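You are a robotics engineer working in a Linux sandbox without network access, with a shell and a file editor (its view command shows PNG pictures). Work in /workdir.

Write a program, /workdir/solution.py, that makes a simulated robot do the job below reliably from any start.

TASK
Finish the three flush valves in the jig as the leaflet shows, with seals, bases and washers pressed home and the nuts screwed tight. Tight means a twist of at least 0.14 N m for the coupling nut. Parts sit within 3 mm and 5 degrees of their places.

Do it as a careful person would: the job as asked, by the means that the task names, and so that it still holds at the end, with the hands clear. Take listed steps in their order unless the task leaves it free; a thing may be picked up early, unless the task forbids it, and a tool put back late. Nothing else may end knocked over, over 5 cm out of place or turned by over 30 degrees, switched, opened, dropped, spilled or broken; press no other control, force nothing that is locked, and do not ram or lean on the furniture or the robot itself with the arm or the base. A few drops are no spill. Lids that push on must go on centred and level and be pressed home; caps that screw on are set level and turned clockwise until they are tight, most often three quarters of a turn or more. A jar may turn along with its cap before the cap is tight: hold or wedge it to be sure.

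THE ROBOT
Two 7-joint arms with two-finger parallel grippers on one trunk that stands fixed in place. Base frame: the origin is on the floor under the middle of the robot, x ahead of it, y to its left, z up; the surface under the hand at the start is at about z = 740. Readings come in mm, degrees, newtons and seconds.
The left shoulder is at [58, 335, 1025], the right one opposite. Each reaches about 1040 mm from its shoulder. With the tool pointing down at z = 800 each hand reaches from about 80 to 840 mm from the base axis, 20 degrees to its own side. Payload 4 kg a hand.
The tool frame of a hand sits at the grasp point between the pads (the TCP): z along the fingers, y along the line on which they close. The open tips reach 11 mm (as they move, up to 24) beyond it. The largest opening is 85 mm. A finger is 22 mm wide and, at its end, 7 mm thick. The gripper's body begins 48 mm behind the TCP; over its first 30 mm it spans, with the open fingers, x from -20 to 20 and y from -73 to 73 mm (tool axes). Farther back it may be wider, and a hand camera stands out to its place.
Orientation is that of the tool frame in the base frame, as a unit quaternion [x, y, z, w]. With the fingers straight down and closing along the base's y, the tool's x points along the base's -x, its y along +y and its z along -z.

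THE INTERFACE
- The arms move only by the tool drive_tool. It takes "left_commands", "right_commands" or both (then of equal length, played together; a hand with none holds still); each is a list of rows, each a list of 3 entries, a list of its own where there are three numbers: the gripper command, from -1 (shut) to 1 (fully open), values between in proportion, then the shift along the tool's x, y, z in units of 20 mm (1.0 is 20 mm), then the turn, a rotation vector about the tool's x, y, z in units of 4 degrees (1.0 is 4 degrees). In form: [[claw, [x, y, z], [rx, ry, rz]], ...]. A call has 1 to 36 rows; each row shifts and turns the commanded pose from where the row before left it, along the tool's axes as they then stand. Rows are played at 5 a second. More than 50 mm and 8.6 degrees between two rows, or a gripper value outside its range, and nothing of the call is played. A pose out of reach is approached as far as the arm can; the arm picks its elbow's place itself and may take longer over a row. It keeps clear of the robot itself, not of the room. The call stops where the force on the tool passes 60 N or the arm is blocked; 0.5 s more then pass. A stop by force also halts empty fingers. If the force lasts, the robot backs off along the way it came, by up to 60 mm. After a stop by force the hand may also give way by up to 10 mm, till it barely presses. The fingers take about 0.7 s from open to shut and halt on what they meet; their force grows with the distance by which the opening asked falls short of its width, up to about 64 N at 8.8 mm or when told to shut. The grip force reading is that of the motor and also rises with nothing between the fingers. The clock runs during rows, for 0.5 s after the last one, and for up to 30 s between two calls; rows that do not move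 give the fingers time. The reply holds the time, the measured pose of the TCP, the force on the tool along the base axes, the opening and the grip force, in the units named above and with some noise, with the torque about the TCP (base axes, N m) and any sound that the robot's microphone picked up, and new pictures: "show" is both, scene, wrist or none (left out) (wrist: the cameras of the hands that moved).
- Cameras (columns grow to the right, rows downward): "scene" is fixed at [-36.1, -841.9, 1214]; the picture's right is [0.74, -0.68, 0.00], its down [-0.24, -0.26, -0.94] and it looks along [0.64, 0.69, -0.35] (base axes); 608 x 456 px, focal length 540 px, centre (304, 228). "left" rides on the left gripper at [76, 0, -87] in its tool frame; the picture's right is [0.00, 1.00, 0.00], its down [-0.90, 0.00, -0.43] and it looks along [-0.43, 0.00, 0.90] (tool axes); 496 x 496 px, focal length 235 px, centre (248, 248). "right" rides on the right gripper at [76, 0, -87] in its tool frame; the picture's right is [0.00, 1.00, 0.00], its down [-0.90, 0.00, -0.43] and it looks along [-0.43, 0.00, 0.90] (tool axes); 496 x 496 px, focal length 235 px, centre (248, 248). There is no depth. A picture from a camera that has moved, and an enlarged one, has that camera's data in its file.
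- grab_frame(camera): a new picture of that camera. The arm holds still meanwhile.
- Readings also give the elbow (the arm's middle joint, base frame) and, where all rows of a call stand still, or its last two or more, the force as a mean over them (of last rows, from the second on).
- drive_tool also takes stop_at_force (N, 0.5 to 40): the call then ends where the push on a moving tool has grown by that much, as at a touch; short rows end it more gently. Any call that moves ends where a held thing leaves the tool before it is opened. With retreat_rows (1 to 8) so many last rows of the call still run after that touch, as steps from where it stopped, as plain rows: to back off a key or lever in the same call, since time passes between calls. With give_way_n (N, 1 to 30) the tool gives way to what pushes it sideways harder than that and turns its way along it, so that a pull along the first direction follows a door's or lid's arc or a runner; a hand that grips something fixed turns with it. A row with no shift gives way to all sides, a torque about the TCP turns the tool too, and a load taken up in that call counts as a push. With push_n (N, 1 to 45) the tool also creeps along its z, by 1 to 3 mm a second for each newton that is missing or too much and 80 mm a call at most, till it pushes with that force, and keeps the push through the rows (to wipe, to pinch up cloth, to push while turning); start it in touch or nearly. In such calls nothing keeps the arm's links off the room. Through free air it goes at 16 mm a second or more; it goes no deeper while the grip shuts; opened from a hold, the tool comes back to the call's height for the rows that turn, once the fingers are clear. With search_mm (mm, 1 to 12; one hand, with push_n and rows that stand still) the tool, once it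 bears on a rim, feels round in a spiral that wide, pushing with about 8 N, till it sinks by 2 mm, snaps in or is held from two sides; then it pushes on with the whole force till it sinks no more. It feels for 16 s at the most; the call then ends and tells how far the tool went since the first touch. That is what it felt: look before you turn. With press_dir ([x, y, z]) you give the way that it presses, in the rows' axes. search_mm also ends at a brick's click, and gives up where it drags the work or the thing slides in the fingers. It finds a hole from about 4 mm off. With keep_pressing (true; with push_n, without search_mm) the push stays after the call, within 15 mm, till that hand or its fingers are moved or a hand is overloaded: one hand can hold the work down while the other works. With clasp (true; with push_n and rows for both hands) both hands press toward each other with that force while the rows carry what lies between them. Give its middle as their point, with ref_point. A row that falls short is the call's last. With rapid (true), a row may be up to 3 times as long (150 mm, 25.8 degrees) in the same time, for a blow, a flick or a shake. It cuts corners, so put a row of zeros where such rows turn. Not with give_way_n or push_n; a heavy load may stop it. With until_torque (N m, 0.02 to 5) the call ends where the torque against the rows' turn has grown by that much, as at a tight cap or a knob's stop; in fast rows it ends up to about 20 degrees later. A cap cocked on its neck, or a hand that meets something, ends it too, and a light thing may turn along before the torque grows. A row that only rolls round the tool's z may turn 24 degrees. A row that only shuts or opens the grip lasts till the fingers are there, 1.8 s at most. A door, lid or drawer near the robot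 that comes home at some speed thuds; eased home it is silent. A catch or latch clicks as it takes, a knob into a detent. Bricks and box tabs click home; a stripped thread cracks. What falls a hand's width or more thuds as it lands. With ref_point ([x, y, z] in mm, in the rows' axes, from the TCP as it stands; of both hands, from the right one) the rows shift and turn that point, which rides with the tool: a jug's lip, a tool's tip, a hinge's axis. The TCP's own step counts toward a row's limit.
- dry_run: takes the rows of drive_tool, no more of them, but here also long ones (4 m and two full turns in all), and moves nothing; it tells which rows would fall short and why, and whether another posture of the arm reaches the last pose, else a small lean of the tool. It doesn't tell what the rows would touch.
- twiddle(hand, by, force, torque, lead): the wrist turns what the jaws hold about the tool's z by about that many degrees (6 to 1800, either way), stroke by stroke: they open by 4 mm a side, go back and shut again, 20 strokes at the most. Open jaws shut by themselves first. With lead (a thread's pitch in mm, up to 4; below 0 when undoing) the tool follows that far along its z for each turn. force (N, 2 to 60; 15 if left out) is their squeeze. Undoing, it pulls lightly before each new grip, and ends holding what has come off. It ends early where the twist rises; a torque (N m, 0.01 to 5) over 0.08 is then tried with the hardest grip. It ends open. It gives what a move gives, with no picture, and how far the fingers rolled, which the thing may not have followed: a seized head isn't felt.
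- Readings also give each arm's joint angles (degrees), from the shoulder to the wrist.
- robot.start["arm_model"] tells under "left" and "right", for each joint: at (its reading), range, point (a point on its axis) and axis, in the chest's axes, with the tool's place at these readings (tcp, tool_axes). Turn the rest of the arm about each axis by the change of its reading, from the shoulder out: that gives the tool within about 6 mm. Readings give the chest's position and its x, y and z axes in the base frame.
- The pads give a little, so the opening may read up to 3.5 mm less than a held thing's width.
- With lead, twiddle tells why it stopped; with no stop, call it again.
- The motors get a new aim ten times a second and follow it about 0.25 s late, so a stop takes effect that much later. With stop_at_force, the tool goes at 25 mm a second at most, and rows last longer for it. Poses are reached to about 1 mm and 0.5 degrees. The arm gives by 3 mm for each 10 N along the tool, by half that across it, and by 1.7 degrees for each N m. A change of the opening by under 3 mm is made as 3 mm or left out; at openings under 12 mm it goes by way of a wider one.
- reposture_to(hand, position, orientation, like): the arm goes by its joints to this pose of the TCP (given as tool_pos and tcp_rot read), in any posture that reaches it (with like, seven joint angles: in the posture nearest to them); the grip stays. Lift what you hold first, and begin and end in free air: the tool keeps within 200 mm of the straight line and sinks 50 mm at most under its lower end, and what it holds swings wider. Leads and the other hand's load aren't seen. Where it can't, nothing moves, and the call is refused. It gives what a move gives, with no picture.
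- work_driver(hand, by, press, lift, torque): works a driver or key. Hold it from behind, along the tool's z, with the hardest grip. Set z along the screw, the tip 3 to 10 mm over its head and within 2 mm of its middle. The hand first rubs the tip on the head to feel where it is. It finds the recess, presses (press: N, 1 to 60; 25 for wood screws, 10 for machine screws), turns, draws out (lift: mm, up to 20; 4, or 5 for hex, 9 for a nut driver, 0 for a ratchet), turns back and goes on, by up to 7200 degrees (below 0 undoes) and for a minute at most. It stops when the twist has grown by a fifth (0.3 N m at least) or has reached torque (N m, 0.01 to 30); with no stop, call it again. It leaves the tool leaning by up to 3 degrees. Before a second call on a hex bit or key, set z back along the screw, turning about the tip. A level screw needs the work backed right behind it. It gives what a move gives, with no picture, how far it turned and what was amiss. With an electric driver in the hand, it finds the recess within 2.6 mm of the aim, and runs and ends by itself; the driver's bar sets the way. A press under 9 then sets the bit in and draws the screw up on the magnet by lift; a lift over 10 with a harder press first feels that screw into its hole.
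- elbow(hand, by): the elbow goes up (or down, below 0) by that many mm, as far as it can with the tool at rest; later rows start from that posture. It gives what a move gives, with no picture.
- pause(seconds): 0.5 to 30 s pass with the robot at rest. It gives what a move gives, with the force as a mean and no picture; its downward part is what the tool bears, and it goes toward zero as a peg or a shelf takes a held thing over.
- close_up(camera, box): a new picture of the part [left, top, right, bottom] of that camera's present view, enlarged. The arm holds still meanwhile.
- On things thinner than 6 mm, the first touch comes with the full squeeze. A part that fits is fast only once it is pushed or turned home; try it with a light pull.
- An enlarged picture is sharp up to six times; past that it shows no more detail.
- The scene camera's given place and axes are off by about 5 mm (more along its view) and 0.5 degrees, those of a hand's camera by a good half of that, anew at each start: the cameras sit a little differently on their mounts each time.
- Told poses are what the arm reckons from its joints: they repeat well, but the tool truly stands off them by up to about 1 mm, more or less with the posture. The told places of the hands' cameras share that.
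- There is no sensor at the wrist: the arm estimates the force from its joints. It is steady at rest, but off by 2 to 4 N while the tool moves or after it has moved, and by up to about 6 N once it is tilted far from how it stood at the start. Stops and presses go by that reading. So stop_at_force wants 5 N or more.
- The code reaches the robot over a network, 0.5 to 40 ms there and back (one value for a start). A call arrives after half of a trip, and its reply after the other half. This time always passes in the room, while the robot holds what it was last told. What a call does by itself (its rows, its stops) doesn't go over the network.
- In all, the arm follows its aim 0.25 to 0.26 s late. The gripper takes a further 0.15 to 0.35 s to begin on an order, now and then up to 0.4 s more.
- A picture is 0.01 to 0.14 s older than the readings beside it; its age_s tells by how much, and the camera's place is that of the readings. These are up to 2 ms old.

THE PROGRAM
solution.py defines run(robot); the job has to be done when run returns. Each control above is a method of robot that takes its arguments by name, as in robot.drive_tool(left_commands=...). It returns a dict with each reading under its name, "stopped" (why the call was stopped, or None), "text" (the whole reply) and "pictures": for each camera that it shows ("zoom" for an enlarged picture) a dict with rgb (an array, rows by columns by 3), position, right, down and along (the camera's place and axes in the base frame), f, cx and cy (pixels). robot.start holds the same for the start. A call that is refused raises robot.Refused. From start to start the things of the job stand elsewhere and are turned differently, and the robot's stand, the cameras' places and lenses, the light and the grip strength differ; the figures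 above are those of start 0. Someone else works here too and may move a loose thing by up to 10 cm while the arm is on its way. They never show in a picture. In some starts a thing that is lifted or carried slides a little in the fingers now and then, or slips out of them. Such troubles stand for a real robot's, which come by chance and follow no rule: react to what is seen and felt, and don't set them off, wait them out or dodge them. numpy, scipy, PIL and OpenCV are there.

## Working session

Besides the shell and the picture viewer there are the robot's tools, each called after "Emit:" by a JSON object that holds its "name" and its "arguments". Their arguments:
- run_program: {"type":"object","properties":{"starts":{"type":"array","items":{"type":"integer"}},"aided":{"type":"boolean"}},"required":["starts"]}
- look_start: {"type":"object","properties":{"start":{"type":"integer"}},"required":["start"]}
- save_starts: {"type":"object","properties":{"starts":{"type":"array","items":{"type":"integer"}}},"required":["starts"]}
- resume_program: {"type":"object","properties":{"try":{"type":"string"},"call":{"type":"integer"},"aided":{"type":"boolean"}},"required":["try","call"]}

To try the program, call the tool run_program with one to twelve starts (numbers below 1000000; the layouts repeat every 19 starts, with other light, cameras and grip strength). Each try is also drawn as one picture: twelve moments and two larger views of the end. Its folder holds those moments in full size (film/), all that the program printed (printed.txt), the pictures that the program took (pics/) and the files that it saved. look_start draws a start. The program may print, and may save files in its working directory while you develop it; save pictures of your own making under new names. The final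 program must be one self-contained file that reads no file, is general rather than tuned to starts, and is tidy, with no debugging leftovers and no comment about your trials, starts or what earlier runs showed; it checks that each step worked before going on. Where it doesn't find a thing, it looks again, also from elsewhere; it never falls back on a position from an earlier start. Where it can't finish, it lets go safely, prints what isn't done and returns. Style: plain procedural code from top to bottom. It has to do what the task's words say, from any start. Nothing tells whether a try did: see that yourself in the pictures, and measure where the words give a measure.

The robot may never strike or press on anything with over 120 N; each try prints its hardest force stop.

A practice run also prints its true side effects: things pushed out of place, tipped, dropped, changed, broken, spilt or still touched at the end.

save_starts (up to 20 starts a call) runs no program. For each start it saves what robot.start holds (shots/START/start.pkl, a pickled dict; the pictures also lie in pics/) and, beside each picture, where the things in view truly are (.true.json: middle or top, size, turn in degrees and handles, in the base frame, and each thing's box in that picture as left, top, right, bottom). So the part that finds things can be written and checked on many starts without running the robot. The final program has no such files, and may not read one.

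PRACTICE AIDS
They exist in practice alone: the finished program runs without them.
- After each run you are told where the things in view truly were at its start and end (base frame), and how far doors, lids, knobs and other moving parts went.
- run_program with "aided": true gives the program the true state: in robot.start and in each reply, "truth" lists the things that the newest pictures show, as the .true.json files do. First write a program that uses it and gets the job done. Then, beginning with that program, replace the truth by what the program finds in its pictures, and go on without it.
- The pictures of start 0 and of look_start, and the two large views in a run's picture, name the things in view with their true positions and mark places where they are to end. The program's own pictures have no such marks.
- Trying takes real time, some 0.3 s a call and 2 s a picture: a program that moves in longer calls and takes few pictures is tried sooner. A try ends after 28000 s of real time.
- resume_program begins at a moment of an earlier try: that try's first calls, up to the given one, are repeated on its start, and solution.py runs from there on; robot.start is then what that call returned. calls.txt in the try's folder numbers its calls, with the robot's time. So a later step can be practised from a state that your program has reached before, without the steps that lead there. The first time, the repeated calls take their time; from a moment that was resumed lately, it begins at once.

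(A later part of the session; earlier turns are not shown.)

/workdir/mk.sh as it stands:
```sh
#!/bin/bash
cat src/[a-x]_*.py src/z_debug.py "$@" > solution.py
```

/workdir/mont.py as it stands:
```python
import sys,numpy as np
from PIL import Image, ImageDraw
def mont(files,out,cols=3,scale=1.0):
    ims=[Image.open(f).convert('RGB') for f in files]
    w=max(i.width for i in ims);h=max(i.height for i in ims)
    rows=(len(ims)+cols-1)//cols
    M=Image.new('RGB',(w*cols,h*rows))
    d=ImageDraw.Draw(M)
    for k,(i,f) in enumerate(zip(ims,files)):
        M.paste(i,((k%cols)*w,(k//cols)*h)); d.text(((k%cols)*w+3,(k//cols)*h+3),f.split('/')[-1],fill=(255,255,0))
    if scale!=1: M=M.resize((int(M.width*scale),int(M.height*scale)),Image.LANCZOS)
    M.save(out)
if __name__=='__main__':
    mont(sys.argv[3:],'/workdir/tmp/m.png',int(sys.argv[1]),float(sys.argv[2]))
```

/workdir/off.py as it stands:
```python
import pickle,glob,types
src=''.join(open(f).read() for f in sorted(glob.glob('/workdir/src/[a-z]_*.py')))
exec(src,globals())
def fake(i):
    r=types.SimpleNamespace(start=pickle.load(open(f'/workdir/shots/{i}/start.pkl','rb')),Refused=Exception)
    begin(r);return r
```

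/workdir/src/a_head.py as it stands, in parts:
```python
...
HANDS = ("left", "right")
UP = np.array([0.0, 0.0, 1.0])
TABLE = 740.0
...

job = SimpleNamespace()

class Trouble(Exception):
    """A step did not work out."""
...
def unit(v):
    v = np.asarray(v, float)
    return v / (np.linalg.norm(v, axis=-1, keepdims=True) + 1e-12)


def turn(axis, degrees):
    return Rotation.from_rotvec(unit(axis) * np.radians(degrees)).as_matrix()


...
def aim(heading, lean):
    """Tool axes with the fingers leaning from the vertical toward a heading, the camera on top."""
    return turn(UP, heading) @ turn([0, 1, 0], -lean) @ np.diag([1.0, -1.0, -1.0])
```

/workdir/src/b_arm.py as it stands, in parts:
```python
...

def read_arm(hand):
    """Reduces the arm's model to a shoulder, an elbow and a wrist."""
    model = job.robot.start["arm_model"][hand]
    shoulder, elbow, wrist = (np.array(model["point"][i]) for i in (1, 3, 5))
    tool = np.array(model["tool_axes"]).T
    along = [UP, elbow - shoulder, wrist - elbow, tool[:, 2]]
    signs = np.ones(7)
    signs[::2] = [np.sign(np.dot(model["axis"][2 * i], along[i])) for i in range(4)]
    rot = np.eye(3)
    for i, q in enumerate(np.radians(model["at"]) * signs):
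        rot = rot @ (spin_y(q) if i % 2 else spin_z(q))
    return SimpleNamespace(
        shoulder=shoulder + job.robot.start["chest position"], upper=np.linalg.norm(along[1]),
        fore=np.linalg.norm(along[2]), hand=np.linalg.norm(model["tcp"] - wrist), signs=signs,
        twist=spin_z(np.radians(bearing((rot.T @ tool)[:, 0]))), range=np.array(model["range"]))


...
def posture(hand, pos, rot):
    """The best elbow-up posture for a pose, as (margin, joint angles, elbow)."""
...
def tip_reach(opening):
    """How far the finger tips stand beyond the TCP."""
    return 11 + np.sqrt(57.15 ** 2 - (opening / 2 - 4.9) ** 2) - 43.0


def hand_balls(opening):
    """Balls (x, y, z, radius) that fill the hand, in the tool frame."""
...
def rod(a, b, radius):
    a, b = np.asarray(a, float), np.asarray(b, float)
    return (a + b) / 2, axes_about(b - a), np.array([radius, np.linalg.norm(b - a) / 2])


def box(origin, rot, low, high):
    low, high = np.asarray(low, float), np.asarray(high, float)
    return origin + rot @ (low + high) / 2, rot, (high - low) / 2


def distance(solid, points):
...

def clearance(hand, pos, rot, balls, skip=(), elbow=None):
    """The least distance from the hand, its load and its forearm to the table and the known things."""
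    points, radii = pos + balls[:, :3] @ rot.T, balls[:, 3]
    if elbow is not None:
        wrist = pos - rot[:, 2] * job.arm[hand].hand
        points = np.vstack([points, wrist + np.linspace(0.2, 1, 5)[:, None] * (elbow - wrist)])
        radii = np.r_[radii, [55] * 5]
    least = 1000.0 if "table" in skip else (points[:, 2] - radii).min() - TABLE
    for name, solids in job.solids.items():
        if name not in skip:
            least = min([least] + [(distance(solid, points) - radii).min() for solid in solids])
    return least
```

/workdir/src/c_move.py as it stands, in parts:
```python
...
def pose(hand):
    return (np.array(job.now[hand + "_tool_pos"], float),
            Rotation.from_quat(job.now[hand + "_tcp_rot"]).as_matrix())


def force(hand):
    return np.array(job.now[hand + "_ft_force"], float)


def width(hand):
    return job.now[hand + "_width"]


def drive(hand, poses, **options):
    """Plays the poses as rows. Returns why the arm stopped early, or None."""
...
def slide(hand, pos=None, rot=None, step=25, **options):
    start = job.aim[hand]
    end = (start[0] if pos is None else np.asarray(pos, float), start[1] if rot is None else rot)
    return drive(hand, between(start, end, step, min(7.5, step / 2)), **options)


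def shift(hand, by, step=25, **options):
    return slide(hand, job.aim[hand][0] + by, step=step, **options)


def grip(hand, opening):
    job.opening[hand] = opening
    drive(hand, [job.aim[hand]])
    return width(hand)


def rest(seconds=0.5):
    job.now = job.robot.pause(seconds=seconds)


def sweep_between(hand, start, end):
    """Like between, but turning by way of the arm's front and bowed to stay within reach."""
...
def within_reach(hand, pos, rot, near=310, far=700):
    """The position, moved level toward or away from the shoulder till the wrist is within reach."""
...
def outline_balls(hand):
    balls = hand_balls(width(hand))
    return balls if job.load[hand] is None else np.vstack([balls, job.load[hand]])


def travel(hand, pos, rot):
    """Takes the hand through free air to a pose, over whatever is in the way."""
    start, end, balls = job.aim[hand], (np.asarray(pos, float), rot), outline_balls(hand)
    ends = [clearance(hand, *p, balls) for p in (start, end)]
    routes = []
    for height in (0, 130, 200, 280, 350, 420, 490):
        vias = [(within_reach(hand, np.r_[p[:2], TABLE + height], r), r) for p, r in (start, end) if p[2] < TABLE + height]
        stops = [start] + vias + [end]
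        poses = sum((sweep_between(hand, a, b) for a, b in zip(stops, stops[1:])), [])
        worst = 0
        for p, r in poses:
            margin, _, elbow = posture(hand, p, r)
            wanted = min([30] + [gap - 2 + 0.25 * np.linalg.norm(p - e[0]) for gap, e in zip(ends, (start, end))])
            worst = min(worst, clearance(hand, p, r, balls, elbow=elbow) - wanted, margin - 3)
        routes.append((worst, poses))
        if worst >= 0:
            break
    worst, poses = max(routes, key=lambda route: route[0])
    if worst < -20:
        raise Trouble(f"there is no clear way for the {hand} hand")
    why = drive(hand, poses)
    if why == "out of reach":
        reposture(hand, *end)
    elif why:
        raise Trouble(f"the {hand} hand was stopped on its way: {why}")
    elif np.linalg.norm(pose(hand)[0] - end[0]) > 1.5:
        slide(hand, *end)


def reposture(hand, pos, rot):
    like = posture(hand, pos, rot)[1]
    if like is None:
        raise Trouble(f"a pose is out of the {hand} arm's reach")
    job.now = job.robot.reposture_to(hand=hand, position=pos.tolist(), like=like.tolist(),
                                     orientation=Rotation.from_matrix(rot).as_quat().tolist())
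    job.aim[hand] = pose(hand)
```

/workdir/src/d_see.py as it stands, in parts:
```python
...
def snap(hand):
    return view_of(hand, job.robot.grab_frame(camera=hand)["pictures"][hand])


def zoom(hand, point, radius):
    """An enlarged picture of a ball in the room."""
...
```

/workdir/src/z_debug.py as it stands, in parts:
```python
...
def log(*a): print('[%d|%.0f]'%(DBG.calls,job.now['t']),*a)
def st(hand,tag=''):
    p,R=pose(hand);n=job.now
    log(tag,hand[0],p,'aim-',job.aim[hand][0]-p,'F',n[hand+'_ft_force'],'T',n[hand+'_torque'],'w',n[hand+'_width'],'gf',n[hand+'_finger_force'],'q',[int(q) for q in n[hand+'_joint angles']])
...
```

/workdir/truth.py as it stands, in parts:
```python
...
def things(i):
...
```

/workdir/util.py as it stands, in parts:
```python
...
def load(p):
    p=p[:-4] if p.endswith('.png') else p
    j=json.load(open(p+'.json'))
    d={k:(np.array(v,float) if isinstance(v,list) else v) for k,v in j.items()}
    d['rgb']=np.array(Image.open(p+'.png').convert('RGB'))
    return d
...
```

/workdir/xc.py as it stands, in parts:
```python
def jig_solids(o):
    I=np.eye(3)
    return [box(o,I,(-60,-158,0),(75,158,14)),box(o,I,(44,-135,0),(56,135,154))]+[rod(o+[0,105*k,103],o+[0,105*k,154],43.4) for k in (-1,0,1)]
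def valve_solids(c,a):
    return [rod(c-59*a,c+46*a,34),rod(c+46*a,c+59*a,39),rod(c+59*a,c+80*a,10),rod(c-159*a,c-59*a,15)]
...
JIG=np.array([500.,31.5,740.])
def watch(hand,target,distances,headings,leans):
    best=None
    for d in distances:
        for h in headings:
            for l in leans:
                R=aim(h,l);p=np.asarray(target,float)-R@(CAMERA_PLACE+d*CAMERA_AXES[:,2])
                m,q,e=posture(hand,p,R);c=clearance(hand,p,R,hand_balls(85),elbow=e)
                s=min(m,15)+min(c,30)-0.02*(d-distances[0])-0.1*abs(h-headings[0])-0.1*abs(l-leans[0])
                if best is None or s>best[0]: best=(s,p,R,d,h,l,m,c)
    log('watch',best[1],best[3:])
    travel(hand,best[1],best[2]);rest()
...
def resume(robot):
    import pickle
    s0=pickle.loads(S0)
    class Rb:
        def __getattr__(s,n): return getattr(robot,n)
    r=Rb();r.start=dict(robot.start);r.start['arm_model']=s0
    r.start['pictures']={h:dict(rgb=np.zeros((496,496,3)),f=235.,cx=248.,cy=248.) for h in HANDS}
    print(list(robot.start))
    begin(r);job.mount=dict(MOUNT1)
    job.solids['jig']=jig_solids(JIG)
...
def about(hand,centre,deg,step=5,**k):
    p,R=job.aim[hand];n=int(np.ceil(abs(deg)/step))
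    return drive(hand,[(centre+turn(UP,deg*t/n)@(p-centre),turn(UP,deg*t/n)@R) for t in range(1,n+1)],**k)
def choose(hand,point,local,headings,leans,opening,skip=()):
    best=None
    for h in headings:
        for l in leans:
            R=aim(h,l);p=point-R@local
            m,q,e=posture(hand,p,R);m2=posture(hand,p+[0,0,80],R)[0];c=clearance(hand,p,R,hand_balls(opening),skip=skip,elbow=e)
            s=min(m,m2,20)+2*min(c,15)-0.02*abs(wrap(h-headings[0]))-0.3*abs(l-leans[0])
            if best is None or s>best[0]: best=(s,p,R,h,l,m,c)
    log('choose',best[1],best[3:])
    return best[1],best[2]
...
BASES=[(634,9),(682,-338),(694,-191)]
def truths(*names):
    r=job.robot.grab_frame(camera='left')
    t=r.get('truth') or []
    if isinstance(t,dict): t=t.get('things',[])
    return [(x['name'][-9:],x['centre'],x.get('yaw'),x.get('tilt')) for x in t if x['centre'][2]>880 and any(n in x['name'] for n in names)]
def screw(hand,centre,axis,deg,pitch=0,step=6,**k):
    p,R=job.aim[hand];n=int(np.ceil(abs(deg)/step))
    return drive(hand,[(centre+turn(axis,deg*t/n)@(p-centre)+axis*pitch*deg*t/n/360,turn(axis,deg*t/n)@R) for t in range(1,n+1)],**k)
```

Emit:
{"name": "resume_program", "arguments": {"try": "017_start1", "call": 193, "aided": true}}

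```text
start 1: the program ran to its end; ended at 268 s after 57 calls; force stops 0; side effects: vj nut3 is still touched; picture: runs/018_start1/film.png
truly, at the start (base frame, mm): unsealed flush valve middle [449.0, 485.0, 776.0], turned -91.0 degrees; unsealed flush valve middle [461.0, 374.0, 776.0], turned -88.0 degrees; unsealed flush valve middle [473.0, 263.0, 776.0], turned -85.0 degrees; orange seal middle [279.0, -176.0, 761.0], turned -83.0 degrees; valve base middle [634.0, 9.0, 782.0], turned -26.0 degrees; rubber washer middle [369.0, -166.0, 759.0], turned -83.0 degrees; coupling nut middle [289.0, -40.0, 750.0], turned 162.0 degrees; orange seal middle [292.0, -284.0, 761.0], turned -83.0 degrees; valve base middle [682.0, -338.0, 782.0], turned 102.0 degrees; rubber washer middle [381.0, -273.0, 759.0], turned -83.0 degrees; coupling nut middle [579.0, -310.0, 750.0], turned -123.0 degrees; orange seal middle [304.0, -391.0, 761.0], turned -83.0 degrees; valve base middle [694.0, -191.0, 782.0], turned 158.0 degrees; rubber washer middle [394.0, -381.0, 759.0], turned -83.0 degrees; coupling nut middle [498.0, -433.0, 750.0], turned -76.0 degrees; unsealed valve stem middle [461.0, 262.0, 775.0], slid to -0.0 (shut 0.0, open -32.0)
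truly, at the end (base frame, mm): unsealed flush valve middle [449.0, 485.0, 776.0], turned -91.0 degrees; unsealed flush valve middle [461.0, 375.0, 776.0], turned -88.0 degrees; unsealed flush valve middle [499.0, -75.0, 910.0], turned 3.0 degrees; orange seal middle [279.0, -176.0, 761.0], turned -83.0 degrees; valve base middle [634.0, 9.0, 782.0], turned -26.0 degrees; rubber washer middle [369.0, -166.0, 759.0], turned -83.0 degrees; coupling nut middle [289.0, -40.0, 750.0], turned 162.0 degrees; orange seal middle [292.0, -284.0, 761.0], turned -83.0 degrees; valve base middle [682.0, -338.0, 782.0], turned 102.0 degrees; rubber washer middle [381.0, -273.0, 759.0], turned -83.0 degrees; coupling nut middle [579.0, -310.0, 750.0], turned -123.0 degrees; orange seal middle [501.0, -75.0, 987.0], turned 9.0 degrees; valve base middle [501.0, -75.0, 1003.0], turned 10.0 degrees; rubber washer middle [501.0, -75.0, 999.0], turned 30.0 degrees; coupling nut middle [502.0, -75.0, 1048.0], turned -82.0 degrees; unsealed valve stem middle [499.0, -75.0, 897.0], slid to -0.3 (shut 0.0, open -32.0)
truly, parts that move: unsealed valve stem slides from 0 (shut) to -32 (open) mm: -0 at the start, -0.4 to -0 on the way, -0.3 at the end
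.9 gf 48.3 q [2, 19, -25, 85, -5, 61, 40]
   [24] grab_frame >> taken
[24|218] h -5.81 [('ush valve', [500.0, -75.0, 910.0], -178.0, 1), ('pling nut', [503.0, -76.0, 1049.0], -43.0, 1)]
[26|219]  r [ 501.7  -76.  1059.3] aim- [0. 0. 0.] F [0.0, -1.1, 7.2] T [-0.11, -0.12, 0.18] w 57.9 gf 47.7 q [2, 19, -25, 85, -5, 61, 40]
[27|221] -6.31 r [ 501.8  -75.8 1058.9] aim- [0.4 0.2 0.2] F [-0.7, -0.7, 5.9] T [-0.24, 0.13, -0.02] w 57.9 gf 47.7 q [19, 14, -14, 90, 6, 55, -10]
[28|223] -6.29 r [ 502.4  -76.2 1058.9] aim- [ 0.6  0.3 -0.1] F [-1.6, 1.0, 6.6] T [-0.29, 0.18, -0.01] w 57.9 gf 48.1 q [36, 19, -4, 83, 18, 66, -60]
   [29] grab_frame >> taken
[29|223] [('ush valve', [500.0, -75.0, 909.0], 179.0, 1), ('pling nut', [504.0, -76.0, 1049.0], -122.0, 1)]
[33|231] -9.9 r [ 502.   -75.2 1055.3] aim- [ 0.1  0.6 -0.3] F [-2.3, 0.1, 2.3] T [-0.26, -0.51, -0.02] w 57.3 gf 47.7 q [20, 15, -13, 90, 6, 55, -11]
[34|233] -10.1 r [ 502.2  -75.5 1055.1] aim- [ 1.   0.6 -0.4] F [-1.5, -0.4, 2.6] T [0.02, 0.11, 0.01] w 57.3 gf 48.6 q [36, 19, -3, 84, 18, 66, -61]
   [35] grab_frame >> taken
[35|233] [('ush valve', [500.0, -75.0, 909.0], 119.0, 1), ('pling nut', [503.0, -75.0, 1049.0], 157.0, 1)]
[39|240] -10.41 r [ 501.6  -75.2 1054.8] aim- [-0.1  0.7 -0.3] F [-2.5, 0.0, 0.3] T [0.02, -0.41, -0.05] w 57.6 gf 48.4 q [20, 15, -13, 91, 6, 54, -10]
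[40|242] -10.19 r [ 502.6  -74.8 1055. ] aim- [ 0.1  0.3 -0.7] F [-1.7, -2.1, 3.1] T [0.2, 0.06, 0.08] w 57.6 gf 49.0 q [36, 19, -3, 84, 18, 66, -60]
   [41] grab_frame >> taken
[41|242] [('ush valve', [500.0, -74.0, 910.0], 49.0, 1), ('pling nut', [504.0, -75.0, 1049.0], 78.0, 1)]
[45|250] -10.8 r [ 501.7  -75.5 1054.4] aim- [ 0.8  0.3 -0.2] F [-2.2, -0.2, 3.8] T [-0.36, -0.23, -0.01] w 57.9 gf 47.8 q [20, 15, -12, 90, 6, 55, -10]
[46|252] -10.99 r [ 502.3  -75.7 1054.2] aim- [ 1.  -0.1 -0.3] F [0.8, -2.1, 3.8] T [-0.12, 0.27, 0.17] w 57.9 gf 47.9 q [37, 19, -2, 84, 18, 66, -60]
   [47] grab_frame >> taken
[47|252] [('ush valve', [500.0, -75.0, 909.0], 18.0, 1), ('pling nut', [503.0, -75.0, 1048.0], -2.0, 1)]
[51|260] -11.91 r [ 501.7  -74.4 1053.3] aim- [0.4 0.1 0.4] F [-0.7, -0.8, 3.8] T [-0.28, -0.04, -0.07] w 57.6 gf 48.8 q [21, 15, -12, 90, 6, 55, -10]
[52|262] -11.88 r [ 502.6  -75.6 1053.3] aim- [0.2 0.9 0.2] F [-0.8, -2.0, 5.0] T [0.0, 0.31, 0.19] w 57.6 gf 47.8 q [37, 19, -2, 84, 17, 66, -60]
   [53] grab_frame >> taken
[53|262] [('ush valve', [499.0, -75.0, 910.0], 2.0, 2), ('pling nut', [503.0, -75.0, 1048.0], -82.0, 1)]
```

```bash
cd /workdir; d=$(ls -d runs/* | tail -1); grep -v taken $d/printed.txt | head -22 | tail -21 | cut -c1-220; python mont.py 4 0.7 $d/o*.jpg $(ls $d/pics/*zoom.png | sed -n '4p;6,$p')
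```

```text
[0|195] watch [ 500.    78.  1039.5] (260, -90, 100, np.float64(32.47660927729228), np.float64(68.24195682405586))
[2|196] choose [ 494.6 -435.   762.8] (30, 25, np.float64(22.521146859201338), np.float64(137.52797609091928))
[6|202] fit nut [ 497.7 -432.7  739. ] moved [-0.3  0.3 -1. ] axis [-0.  -0.1 57.3] share 0.77 o1
[8|204]  r [ 494.6 -435.1  762.8] aim- [-0.4  0.4 -0.9] F [-0.5, 0.0, 2.9] T [-0.07, -0.15, 0.04] w 78.7 gf 0.1 q [-47, 44, -27, 122, -34, 4, 94]
[9|206]  r [ 494.7 -434.9  763. ] aim- [-0.5  0.2 -1.1] F [-0.4, 0.5, 5.7] T [-0.08, -0.14, 0.02] w 57.9 gf 47.8 q [-48, 44, -27, 122, -34, 3, 94]
[11|208]  r [ 494.4 -435.   847. ] aim- [-0.2  0.3 -0.1] F [-1.1, 1.2, -0.2] T [-0.13, -0.18, -0.15] w 57.9 gf 48.1 q [-41, 29, -18, 119, -34, 21, 88]
[12|208] fit nut [ 497.1 -434.6  826. ] moved [-0.3 -1.7  2.9] axis [-4.2 -2.5 57.1] share 0.62 o2
[12|208] in hand nut [-6.6  0.9 20.1] [ 19.7   0.1 -53.8] change [ 0.3  1.4 -3.1] 4.9209985918440555
[12|208] choose [ 500.   -78.7 1090. ] (65, 25, np.float64(56.9192222847899), np.float64(25.61497875386347))
[15|212] fit nut [ 475.7 -133.5 1068.8] moved [-0.2 -0.9  0.4] axis [-2.5 -3.9 57.1] share 0.64 o3
[15|212] in hand nut [-7.2  1.1 19.4] [ 19.9  -0.2 -53.7] change [-0.6  0.2 -0.8] 0.40324167819040646
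[17|212] fit base [500.2 -76.1 961.6] moved [-0.3  0.1  0.6] axis [ 1.  -0.2 57.3] share 0.85 o4
[17|212] top [ 501.7  -76.4 1044.5]
[20|217]  r [ 501.6  -76.1 1068.4] aim- [-0.3  0.1 -0.2] F [-0.6, 1.0, 1.6] T [-0.29, -0.18, 0.0] w 57.9 gf 47.6 q [2, 19, -25, 84, -5, 63, 40]
   [23] drive_tool >> stopped in row 6 (right hand): the force on the tool changed by as much as was asked; the commanded pose now lies on the row's line, as far along as the tool got
[23|218]  r [ 501.6  -76.1 1059.4] aim- [0. 0. 0.] F [0.3, -0.7, 2.8] T [-0.06, -0.23, 0.18] w 57.9 gf 48.3 q [2, 19, -25, 85, -5, 61, 40]
[24|218] h -5.81 [('ush valve', [500.0, -75.0, 910.0], -178.0, 1), ('pling nut', [503.0, -76.0, 1049.0], -43.0, 1)]
[26|219]  r [ 501.7  -76.  1059.3] aim- [0. 0. 0.] F [0.0, -1.1, 7.2] T [-0.11, -0.12, 0.18] w 57.9 gf 47.7 q [2, 19, -25, 85, -5, 61, 40]
[27|221] -6.31 r [ 501.8  -75.8 1058.9] aim- [0.4 0.2 0.2] F [-0.7, -0.7, 5.9] T [-0.24, 0.13, -0.02] w 57.9 gf 47.7 q [19, 14, -14, 90, 6, 55, -10]
[28|223] -6.29 r [ 502.4  -76.2 1058.9] aim- [ 0.6  0.3 -0.1] F [-1.6, 1.0, 6.6] T [-0.29, 0.18, -0.01] w 57.9 gf 48.1 q [36, 19, -4, 83, 18, 66, -60]
[29|223] [('ush valve', [500.0, -75.0, 909.0], 179.0, 1), ('pling nut', [504.0, -76.0, 1049.0], -122.0, 1)]
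```

View /workdir/tmp/m.png

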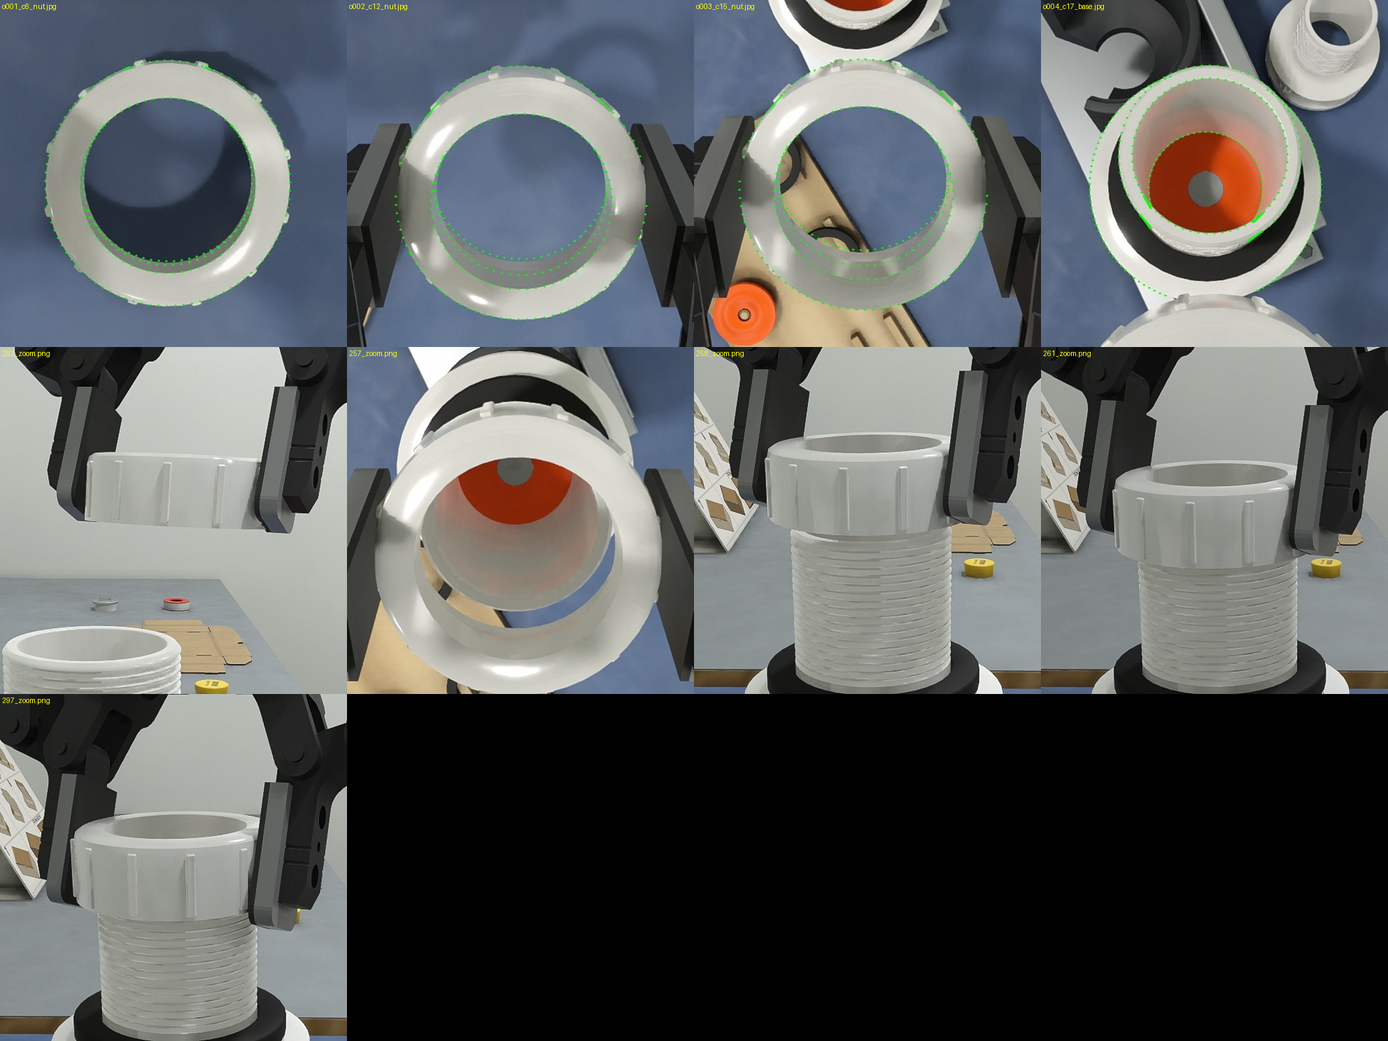

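```bash
cd /workdir; cat >> xc.py <<'E'
def arm_solids(hand):
    p,R=pose(hand);e=np.array(job.now[hand+'_elbow']);w=p-R[:,2]*job.arm[hand].hand
    return [rod(job.arm[hand].shoulder,e,55),rod(e,w,55),rod(w,p-R[:,2]*100,55),box(p,R,(-58,-75,-175),(100,75,-40)),box(p,R,(-12,-55,-40),(12,55,22))]
def twist(hand,c):
    p,R=pose(hand);return job.now[hand+'_torque'][2]+np.cross((p-c)/1000,force(hand))[2]
E
cat > x9.py <<'E'
def run(robot):
    resume(robot);job.opening['right']=0
    cup=JIG+[0,-105.5,0]
    job.solids['v']=valve_solids(cup+[0,0,169],UP)+[rod(cup+[0,0,220],cup+[0,0,260],39),rod(cup+[0,0,220],cup+[0,0,304],23)]
    job.solids['things']=[rod([x,y,740],[x,y,823],39) for x,y in BASES[:2]]+[rod([289,-40,740],[289,-40,760],29)]
    job.solids['other']=arm_solids('right')
    R=aim(0,57);T=cup+[-26,-1,25];p=T-R[:,2]*tip_reach(4)
    job.opening['left']=45
    travel('left',p-R[:,2]*50-[25,0,0],R);rest();st('left');snap('left')
    slide('left',p-[25,0,0],step=10);slide('left',p,step=6,stop_at_force=8);st('left');snap('left')
    grip('left',0);rest();st('left');zoom('left',T,35)
    a=unit([1,-.2,57.3]);top=np.array([501.7,-76.4,1044.5])
    shift('right',[0,0,-2]);rest();st('right');st('left')
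    t0=twist('left',cup);done=0
    for k in range(16):
        for j in range(2):
            why=screw('right',top,a,-40,2,step=4,until_torque=0.5);done+=40
            log(done,'z %.1f'%pose('right')[0][2],'Fz',force('right')[2],'twist L %.2f R %.2f'%(twist('left',cup)-t0,twist('right',top)),'FL',force('left'),'wL',width('left'),why)
            if why: break
        if why or k%2: log(truths('nut','flush'))
        if why: break
        grip('right',66);screw('right',top,a,80,step=7.5);grip('right',0)
    for j in range(14):
        screw('right',top,a,-3,2,step=1.5)
        log('+',3*j+3,'twist L %.2f R %.2f'%(twist('left',cup)-t0,twist('right',top)),'wL',width('left'),truths('nut','flush') if j%3==0 else '')
E
./mk.sh xc.py x9.py; sed -n '216,220p' runs/018_start1/calls.txt
```

```text
216 218.4 s drive_tool
217 218.4 s grab_frame
218 218.4 s close_up
219 219.1 s drive_tool
220 221.0 s drive_tool
```

Emit:
{"name": "resume_program", "arguments": {"try": "018_start1", "call": 218, "aided": true}}

```text
start 1: the program crashed; ended at 218 s after 0 calls; force stops 0; side effects: vj nut3 is still touched; picture: runs/019_start1/film.png
truly, at the start (base frame, mm): unsealed flush valve middle [449.0, 485.0, 776.0], turned -91.0 degrees; unsealed flush valve middle [461.0, 374.0, 776.0], turned -88.0 degrees; unsealed flush valve middle [473.0, 263.0, 776.0], turned -85.0 degrees; orange seal middle [279.0, -176.0, 761.0], turned -83.0 degrees; valve base middle [634.0, 9.0, 782.0], turned -26.0 degrees; rubber washer middle [369.0, -166.0, 759.0], turned -83.0 degrees; coupling nut middle [289.0, -40.0, 750.0], turned 162.0 degrees; orange seal middle [292.0, -284.0, 761.0], turned -83.0 degrees; valve base middle [682.0, -338.0, 782.0], turned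 102.0 degrees; rubber washer middle [381.0, -273.0, 759.0], turned -83.0 degrees; coupling nut middle [579.0, -310.0, 750.0], turned -123.0 degrees; orange seal middle [304.0, -391.0, 761.0], turned -83.0 degrees; valve base middle [694.0, -191.0, 782.0], turned 158.0 degrees; rubber washer middle [394.0, -381.0, 759.0], turned -83.0 degrees; coupling nut middle [498.0, -433.0, 750.0], turned -76.0 degrees; unsealed valve stem middle [461.0, 262.0, 775.0], slid to -0.0 (shut 0.0, open -32.0)
truly, at the end (base frame, mm): unsealed flush valve middle [449.0, 485.0, 776.0], turned -91.0 degrees; unsealed flush valve middle [461.0, 375.0, 776.0], turned -88.0 degrees; unsealed flush valve middle [500.0, -75.0, 909.0], turned -177.0 degrees; orange seal middle [279.0, -176.0, 761.0], turned -83.0 degrees; valve base middle [634.0, 9.0, 782.0], turned -26.0 degrees; rubber washer middle [369.0, -166.0, 759.0], turned -83.0 degrees; coupling nut middle [289.0, -40.0, 750.0], turned 162.0 degrees; orange seal middle [292.0, -284.0, 761.0], turned -83.0 degrees; valve base middle [682.0, -338.0, 782.0], turned 102.0 degrees; rubber washer middle [381.0, -273.0, 759.0], turned -83.0 degrees; coupling nut middle [579.0, -310.0, 750.0], turned -123.0 degrees; orange seal middle [502.0, -74.0, 987.0], turned -170.0 degrees; valve base middle [502.0, -74.0, 1003.0], turned -170.0 degrees; rubber washer middle [502.0, -74.0, 999.0], turned -149.0 degrees; coupling nut middle [503.0, -73.0, 1049.0], turned -42.0 degrees; unsealed valve stem middle [499.0, -75.0, 897.0], slid to -0.2 (shut 0.0, open -32.0)
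truly, parts that move: unsealed valve stem slides from 0 (shut) to -32 (open) mm: -0 at the start, -0.2 to -0 on the way, -0.2 at the end
['stopped', 'text', 't', 'left_tool_pos', 'left_tcp_rot', 'left_ft_force', 'left_torque', 'left_width', 'left_finger_force', 'left_joint angles', 'left_elbow', 'right_tool_pos', 'right_tcp_rot', 'right_ft_force', 'right_torque', 'right_width', 'right_finger_force', 'right_joint angles', 'right_elbow', 'chest position', 'chest axes', '5.39 times; it has an f, cx and cy of its own', 'truth', 'pictures', 'arm_model']
Traceback (most recent call last):
  File "solution.py", line 728, in run
    travel('left',p-R[:,2]*50-[25,0,0],R);rest();st('left');snap('left')
    ~~~~~~^^^^^^^^^^^^^^^^^^^^^^^^^^^^^^^
  File "solution.py", line 340, in travel
    raise Trouble(f"there is no clear way for the {hand} hand")
<run_path>.Trouble: there is no clear way for the left hand
```

```bash
cd /workdir; d=$(ls -d runs/* | tail -1); grep -v taken $d/printed.txt | head -32 | tail -31 | cut -c1-200; python mont.py 4 0.7 $(ls $d/pics/*.png | sed -n '1,4p')
```

```text
['stopped', 'text', 't', 'left_tool_pos', 'left_tcp_rot', 'left_ft_force', 'left_torque', 'left_width', 'left_finger_force', 'left_joint angles', 'left_elbow', 'right_tool_pos', 'right_tcp_rot', 'righ
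Traceback (most recent call last):
  File "solution.py", line 728, in run
    travel('left',p-R[:,2]*50-[25,0,0],R);rest();st('left');snap('left')
    ~~~~~~^^^^^^^^^^^^^^^^^^^^^^^^^^^^^^^
  File "solution.py", line 340, in travel
    raise Trouble(f"there is no clear way for the {hand} hand")
<run_path>.Trouble: there is no clear way for the left hand
```

View /workdir/tmp/m.png

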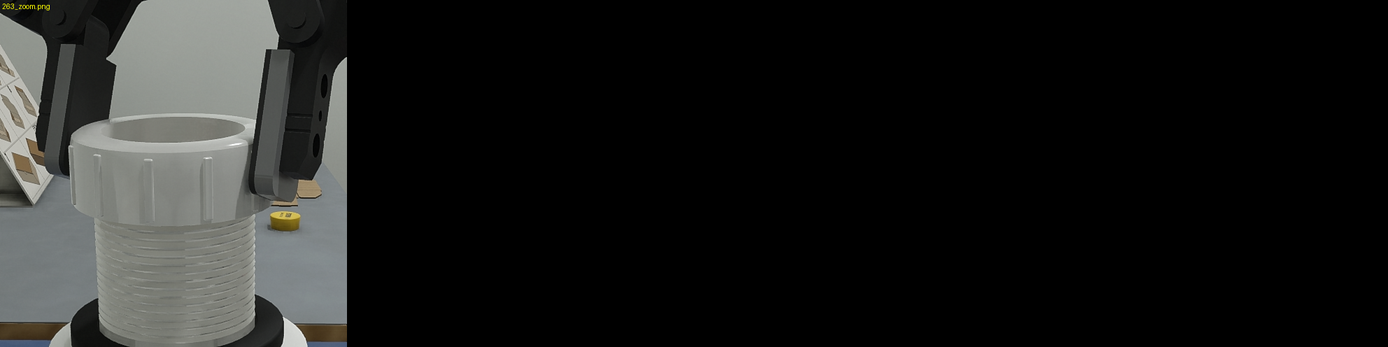

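```bash
cd /workdir; python - <<'E'
s=open('src/b_arm.py').read()
a=s.index('def clearance(')
s=s[:a]+'''def arm_solids(hand):
    pos, rot = pose(hand)
    elbow, wrist = np.array(job.now[hand + "_elbow"]), pos - rot[:, 2] * job.arm[hand].hand
    return [rod(job.arm[hand].shoulder, elbow, 55), rod(elbow, wrist, 55), rod(wrist, pos - rot[:, 2] * 100, 50),
            box(pos, rot, (-58, -75, -175), (100, 75, -40)), box(pos, rot, (-12, -55, -40), (12, 55, 22))]


def room(hand, poses, balls, skip=()):
    """For each pose the joints' margin, and how far hand, load and forearm stay from all known things."""
    pos, rot = np.array([p for p, _ in poses]), np.array([r for _, r in poses])
    postures = [posture(hand, *p) for p in poses]
    wrist = pos - rot[:, :, 2] * job.arm[hand].hand
    fore = wrist[:, None] + np.linspace(0.2, 1, 5)[:, None] * ([p[2] for p in postures] - wrist)[:, None]
    points = np.concatenate([pos[:, None] + balls[:, :3] @ rot.transpose(0, 2, 1), fore], 1)
    radii = np.r_[balls[:, 3], [55] * 5]
    gaps = np.full(points.shape[:2], 1000.0) if "table" in skip else points[..., 2] - TABLE
    for name, solids in {**job.solids, "arm": arm_solids(other(hand)), "trunk": TRUNK}.items():
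        for solid in () if name in skip else solids:
            gaps = np.minimum(gaps, distance(solid, points.reshape(-1, 3)).reshape(gaps.shape))
    return np.array([p[0] for p in postures]), (gaps - radii).min(1)


def best_pose(hand, poses, costs, balls, skip=(), gap=12, rise=0):
    """Of the poses the one that is easiest on the joints and clear of things: (merit, index)."""
    margins, gaps = room(hand, poses, balls, skip)
    if rise:
        margins = np.minimum(margins, [posture(hand, pos + rise * UP, rot)[0] for pos, rot in poses])
    merit = np.minimum(margins, 20) + 2 * np.minimum(gaps, gap) - costs - 100 * ((margins < 3) | (gaps < 0))
    return merit.max(), merit.argmax()
'''
s=s.replace("def read_arm(hand):",'''def other(hand):
    return HANDS[hand == "left"]


def read_arm(hand):''')
open('src/b_arm.py','w').write(s)
s=open('src/a_head.py').read()
s=s.replace("job = SimpleNamespace()",'''TRUNK = [(np.array([-40.0, 0, 900]), np.eye(3), np.array([150.0, 330, 330]))]

job = SimpleNamespace()''')
open('src/a_head.py','w').write(s)
s=open('src/c_move.py').read()
a=s.index('def travel(');b=s.index('def reposture(')
s=s[:a]+'''def plan_route(hand, start, end, balls):
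    """Poses that lead from start to end through free air: straight, over the top, or round about."""
    ends = list(zip((start, end), *room(hand, [start, end], balls)))

    def leg(a, b):
        poses = sweep_between(hand, a, b)
        margins, gaps = room(hand, poses, balls)
        for (pos, _), margin, gap in ends:
            away = np.linalg.norm([p - pos for p, _ in poses], axis=1)
            gaps = np.where(gaps >= gap - 2 + 0.2 * away, 1000, gaps)
            margins = np.where((away < 150) & (margins >= margin - 1), 1000, margins)
        return poses if gaps.min() >= 25 and margins.min() >= 6 else None

    def through(*stops):
        legs = [leg(a, b) for a, b in zip(stops, stops[1:])]
        return None if None in legs else sum(legs, [])

    for height in (0, 130, 200, 280, 350, 420):
        tops = [(within_reach(hand, np.r_[p[:2], TABLE + height], r), r) for p, r in (start, end) if p[2] < TABLE + height]
        route = through(start, *tops, end)
        if route:
            return route
    chance, outs, ins = np.random.default_rng(0), [], []
    line = sweep_between(hand, start, end)
    for count in range(300):
        pos, rot = line[int(np.clip(chance.uniform(-0.3, 1.3), 0, 0.999) * len(line))]
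        rot = turn(UP, chance.normal(0, 20)) @ rot @ turn([0, 1, 0], chance.normal(0, 15))
        via = within_reach(hand, pos + chance.normal([-30, 0, 60], 70 + count / 3), rot), rot
        margin, gap = room(hand, [via], balls)
        if margin[0] > 10 and gap[0] > 30:
            first, last = leg(start, via), leg(via, end)
            if first and last:
                return first + last
            pairs = [(first, b) for b in ins[-6:] if first] + [(a, [via] + last) for a in outs[-6:] if last]
            for a, b in pairs:
                middle = leg(a[-1], b[0])
                if middle:
                    return a + middle + b[1:]
            outs += [first] if first else []
            ins += [[via] + last] if last else []
    raise Trouble(f"there is no clear way for the {hand} hand")


def travel(hand, pos, rot):
    """Takes the hand through free air to a pose."""
    end = np.asarray(pos, float), rot
    why = drive(hand, plan_route(hand, job.aim[hand], end, outline_balls(hand)))
    if why == "out of reach":
        reposture(hand, *end)
    elif why:
        raise Trouble(f"the {hand} hand was stopped on its way: {why}")
    elif np.linalg.norm(pose(hand)[0] - end[0]) > 1.5:
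        slide(hand, *end)


'''+s[b:]
open('src/c_move.py','w').write(s)
s=open('xc.py').read()
s=s.replace("m,q,e=posture(hand,p,R);c=clearance(hand,p,R,hand_balls(85),elbow=e)","(m,),(c,)=room(hand,[(p,R)],hand_balls(85))")
s=s.replace("m,q,e=posture(hand,p,R);m2=posture(hand,p+[0,0,80],R)[0];c=clearance(hand,p,R,hand_balls(opening),skip=skip,elbow=e)","(m,),(c,)=room(hand,[(p,R)],hand_balls(opening),skip);m2=posture(hand,p+[0,0,80],R)[0]")
s=s.replace("def arm_solids(","def arm_solids_old(").replace("    print(list(robot.start))\n","")
open('xc.py','w').write(s)
s=open('x9.py').read()
s=s.replace("    job.solids['other']=arm_solids('right')\n","")
open('x9.py','w').write(s)
E
python - <<'E'
import pickle
s=pickle.load(open('/workdir/shots/1/start.pkl','rb'))
print(s['arm_model']['left'])
E
cat > t3.py <<'E'
exec(open('off.py').read());import time
fake(1);exec(open('xc.py').read())
cup=JIG+[0,-105.5,0];job.solids['jig']=jig_solids(JIG)
job.solids['v']=valve_solids(cup+[0,0,169],UP)+[rod(cup+[0,0,220],cup+[0,0,260],39),rod(cup+[0,0,220],cup+[0,0,304],23)]
job.now=dict(job.now);R=aim(65,25);p=np.array([501,-76,1059.])
job.now['right_tool_pos']=p;job.now['right_tcp_rot']=Rotation.from_matrix(R).as_quat();job.now['right_elbow']=posture('right',p,R)[2]
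R=aim(0,57);T=cup+[-26,-1,25];p=T-R[:,2]*tip_reach(4)
end=(p-R[:,2]*50-[25,0,0],R);start=(np.array([500,78,1039.5]),aim(-90,100))
print(room('left',[start,end,(p,R)],hand_balls(45)))
t=time.time();r=plan_route('left',start,end,hand_balls(85));print(time.time()-t,len(r),[p for p,_ in r[::3]])
E
python t3.py
```

```text
{'at': [0.47, 14.78, -31.39, 80.16, 7.63, 87.19, 148.61], 'range': [[-175.0, 175.0], [-126.0, 126.0], [-175.0, 175.0], [2.0, 145.0], [-175.0, 175.0], [-117.0, 117.0], [-175.0, 175.0]], 'point': [[60.0, 330.0, -128.4], [60.0, 335.4, 0.0], [113.8, 341.3, 203.4], [164.2, 335.5, 407.7], [338.7, 221.6, 398.2], [428.9, 166.4, 393.0], [428.7, 166.2, 225.6]], 'axis': [[0.0, 0.0, -1.0], [0.0082, 1.0, 0.0], [0.2551, -0.0021, 0.9669], [0.5106, 0.8495, -0.1329], [0.8526, -0.5202, -0.0493], [0.5208, 0.8537, -0.0003], [-0.0004, -0.0001, -1.0]], 'slides': [False, False, False, False, False, False, False], 'tcp': [428.7, 166.2, 83.5], 'tool_axes': [[-1.0, -0.0001, 0.0004], [-0.0001, 1.0, -0.0001], [-0.0004, -0.0001, -1.0]]}
(array([32.5, 16.9, 21.8]), array([ 68.3, -44.3,   4.6]))
0.6709375381469727 24 [array([ 511.4,   90.1, 1043. ]), array([ 545.5,  126.2, 1053.5]), array([ 597.6,  164.2, 1063.9]), array([ 642.1,  195.1, 1074.4]), array([ 628.2,  192.5, 1058.4]), array([571.6, 105.6, 989.6]), array([490.3,  49. , 920.7]), array([427.8, -25.4, 851.8])]
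```

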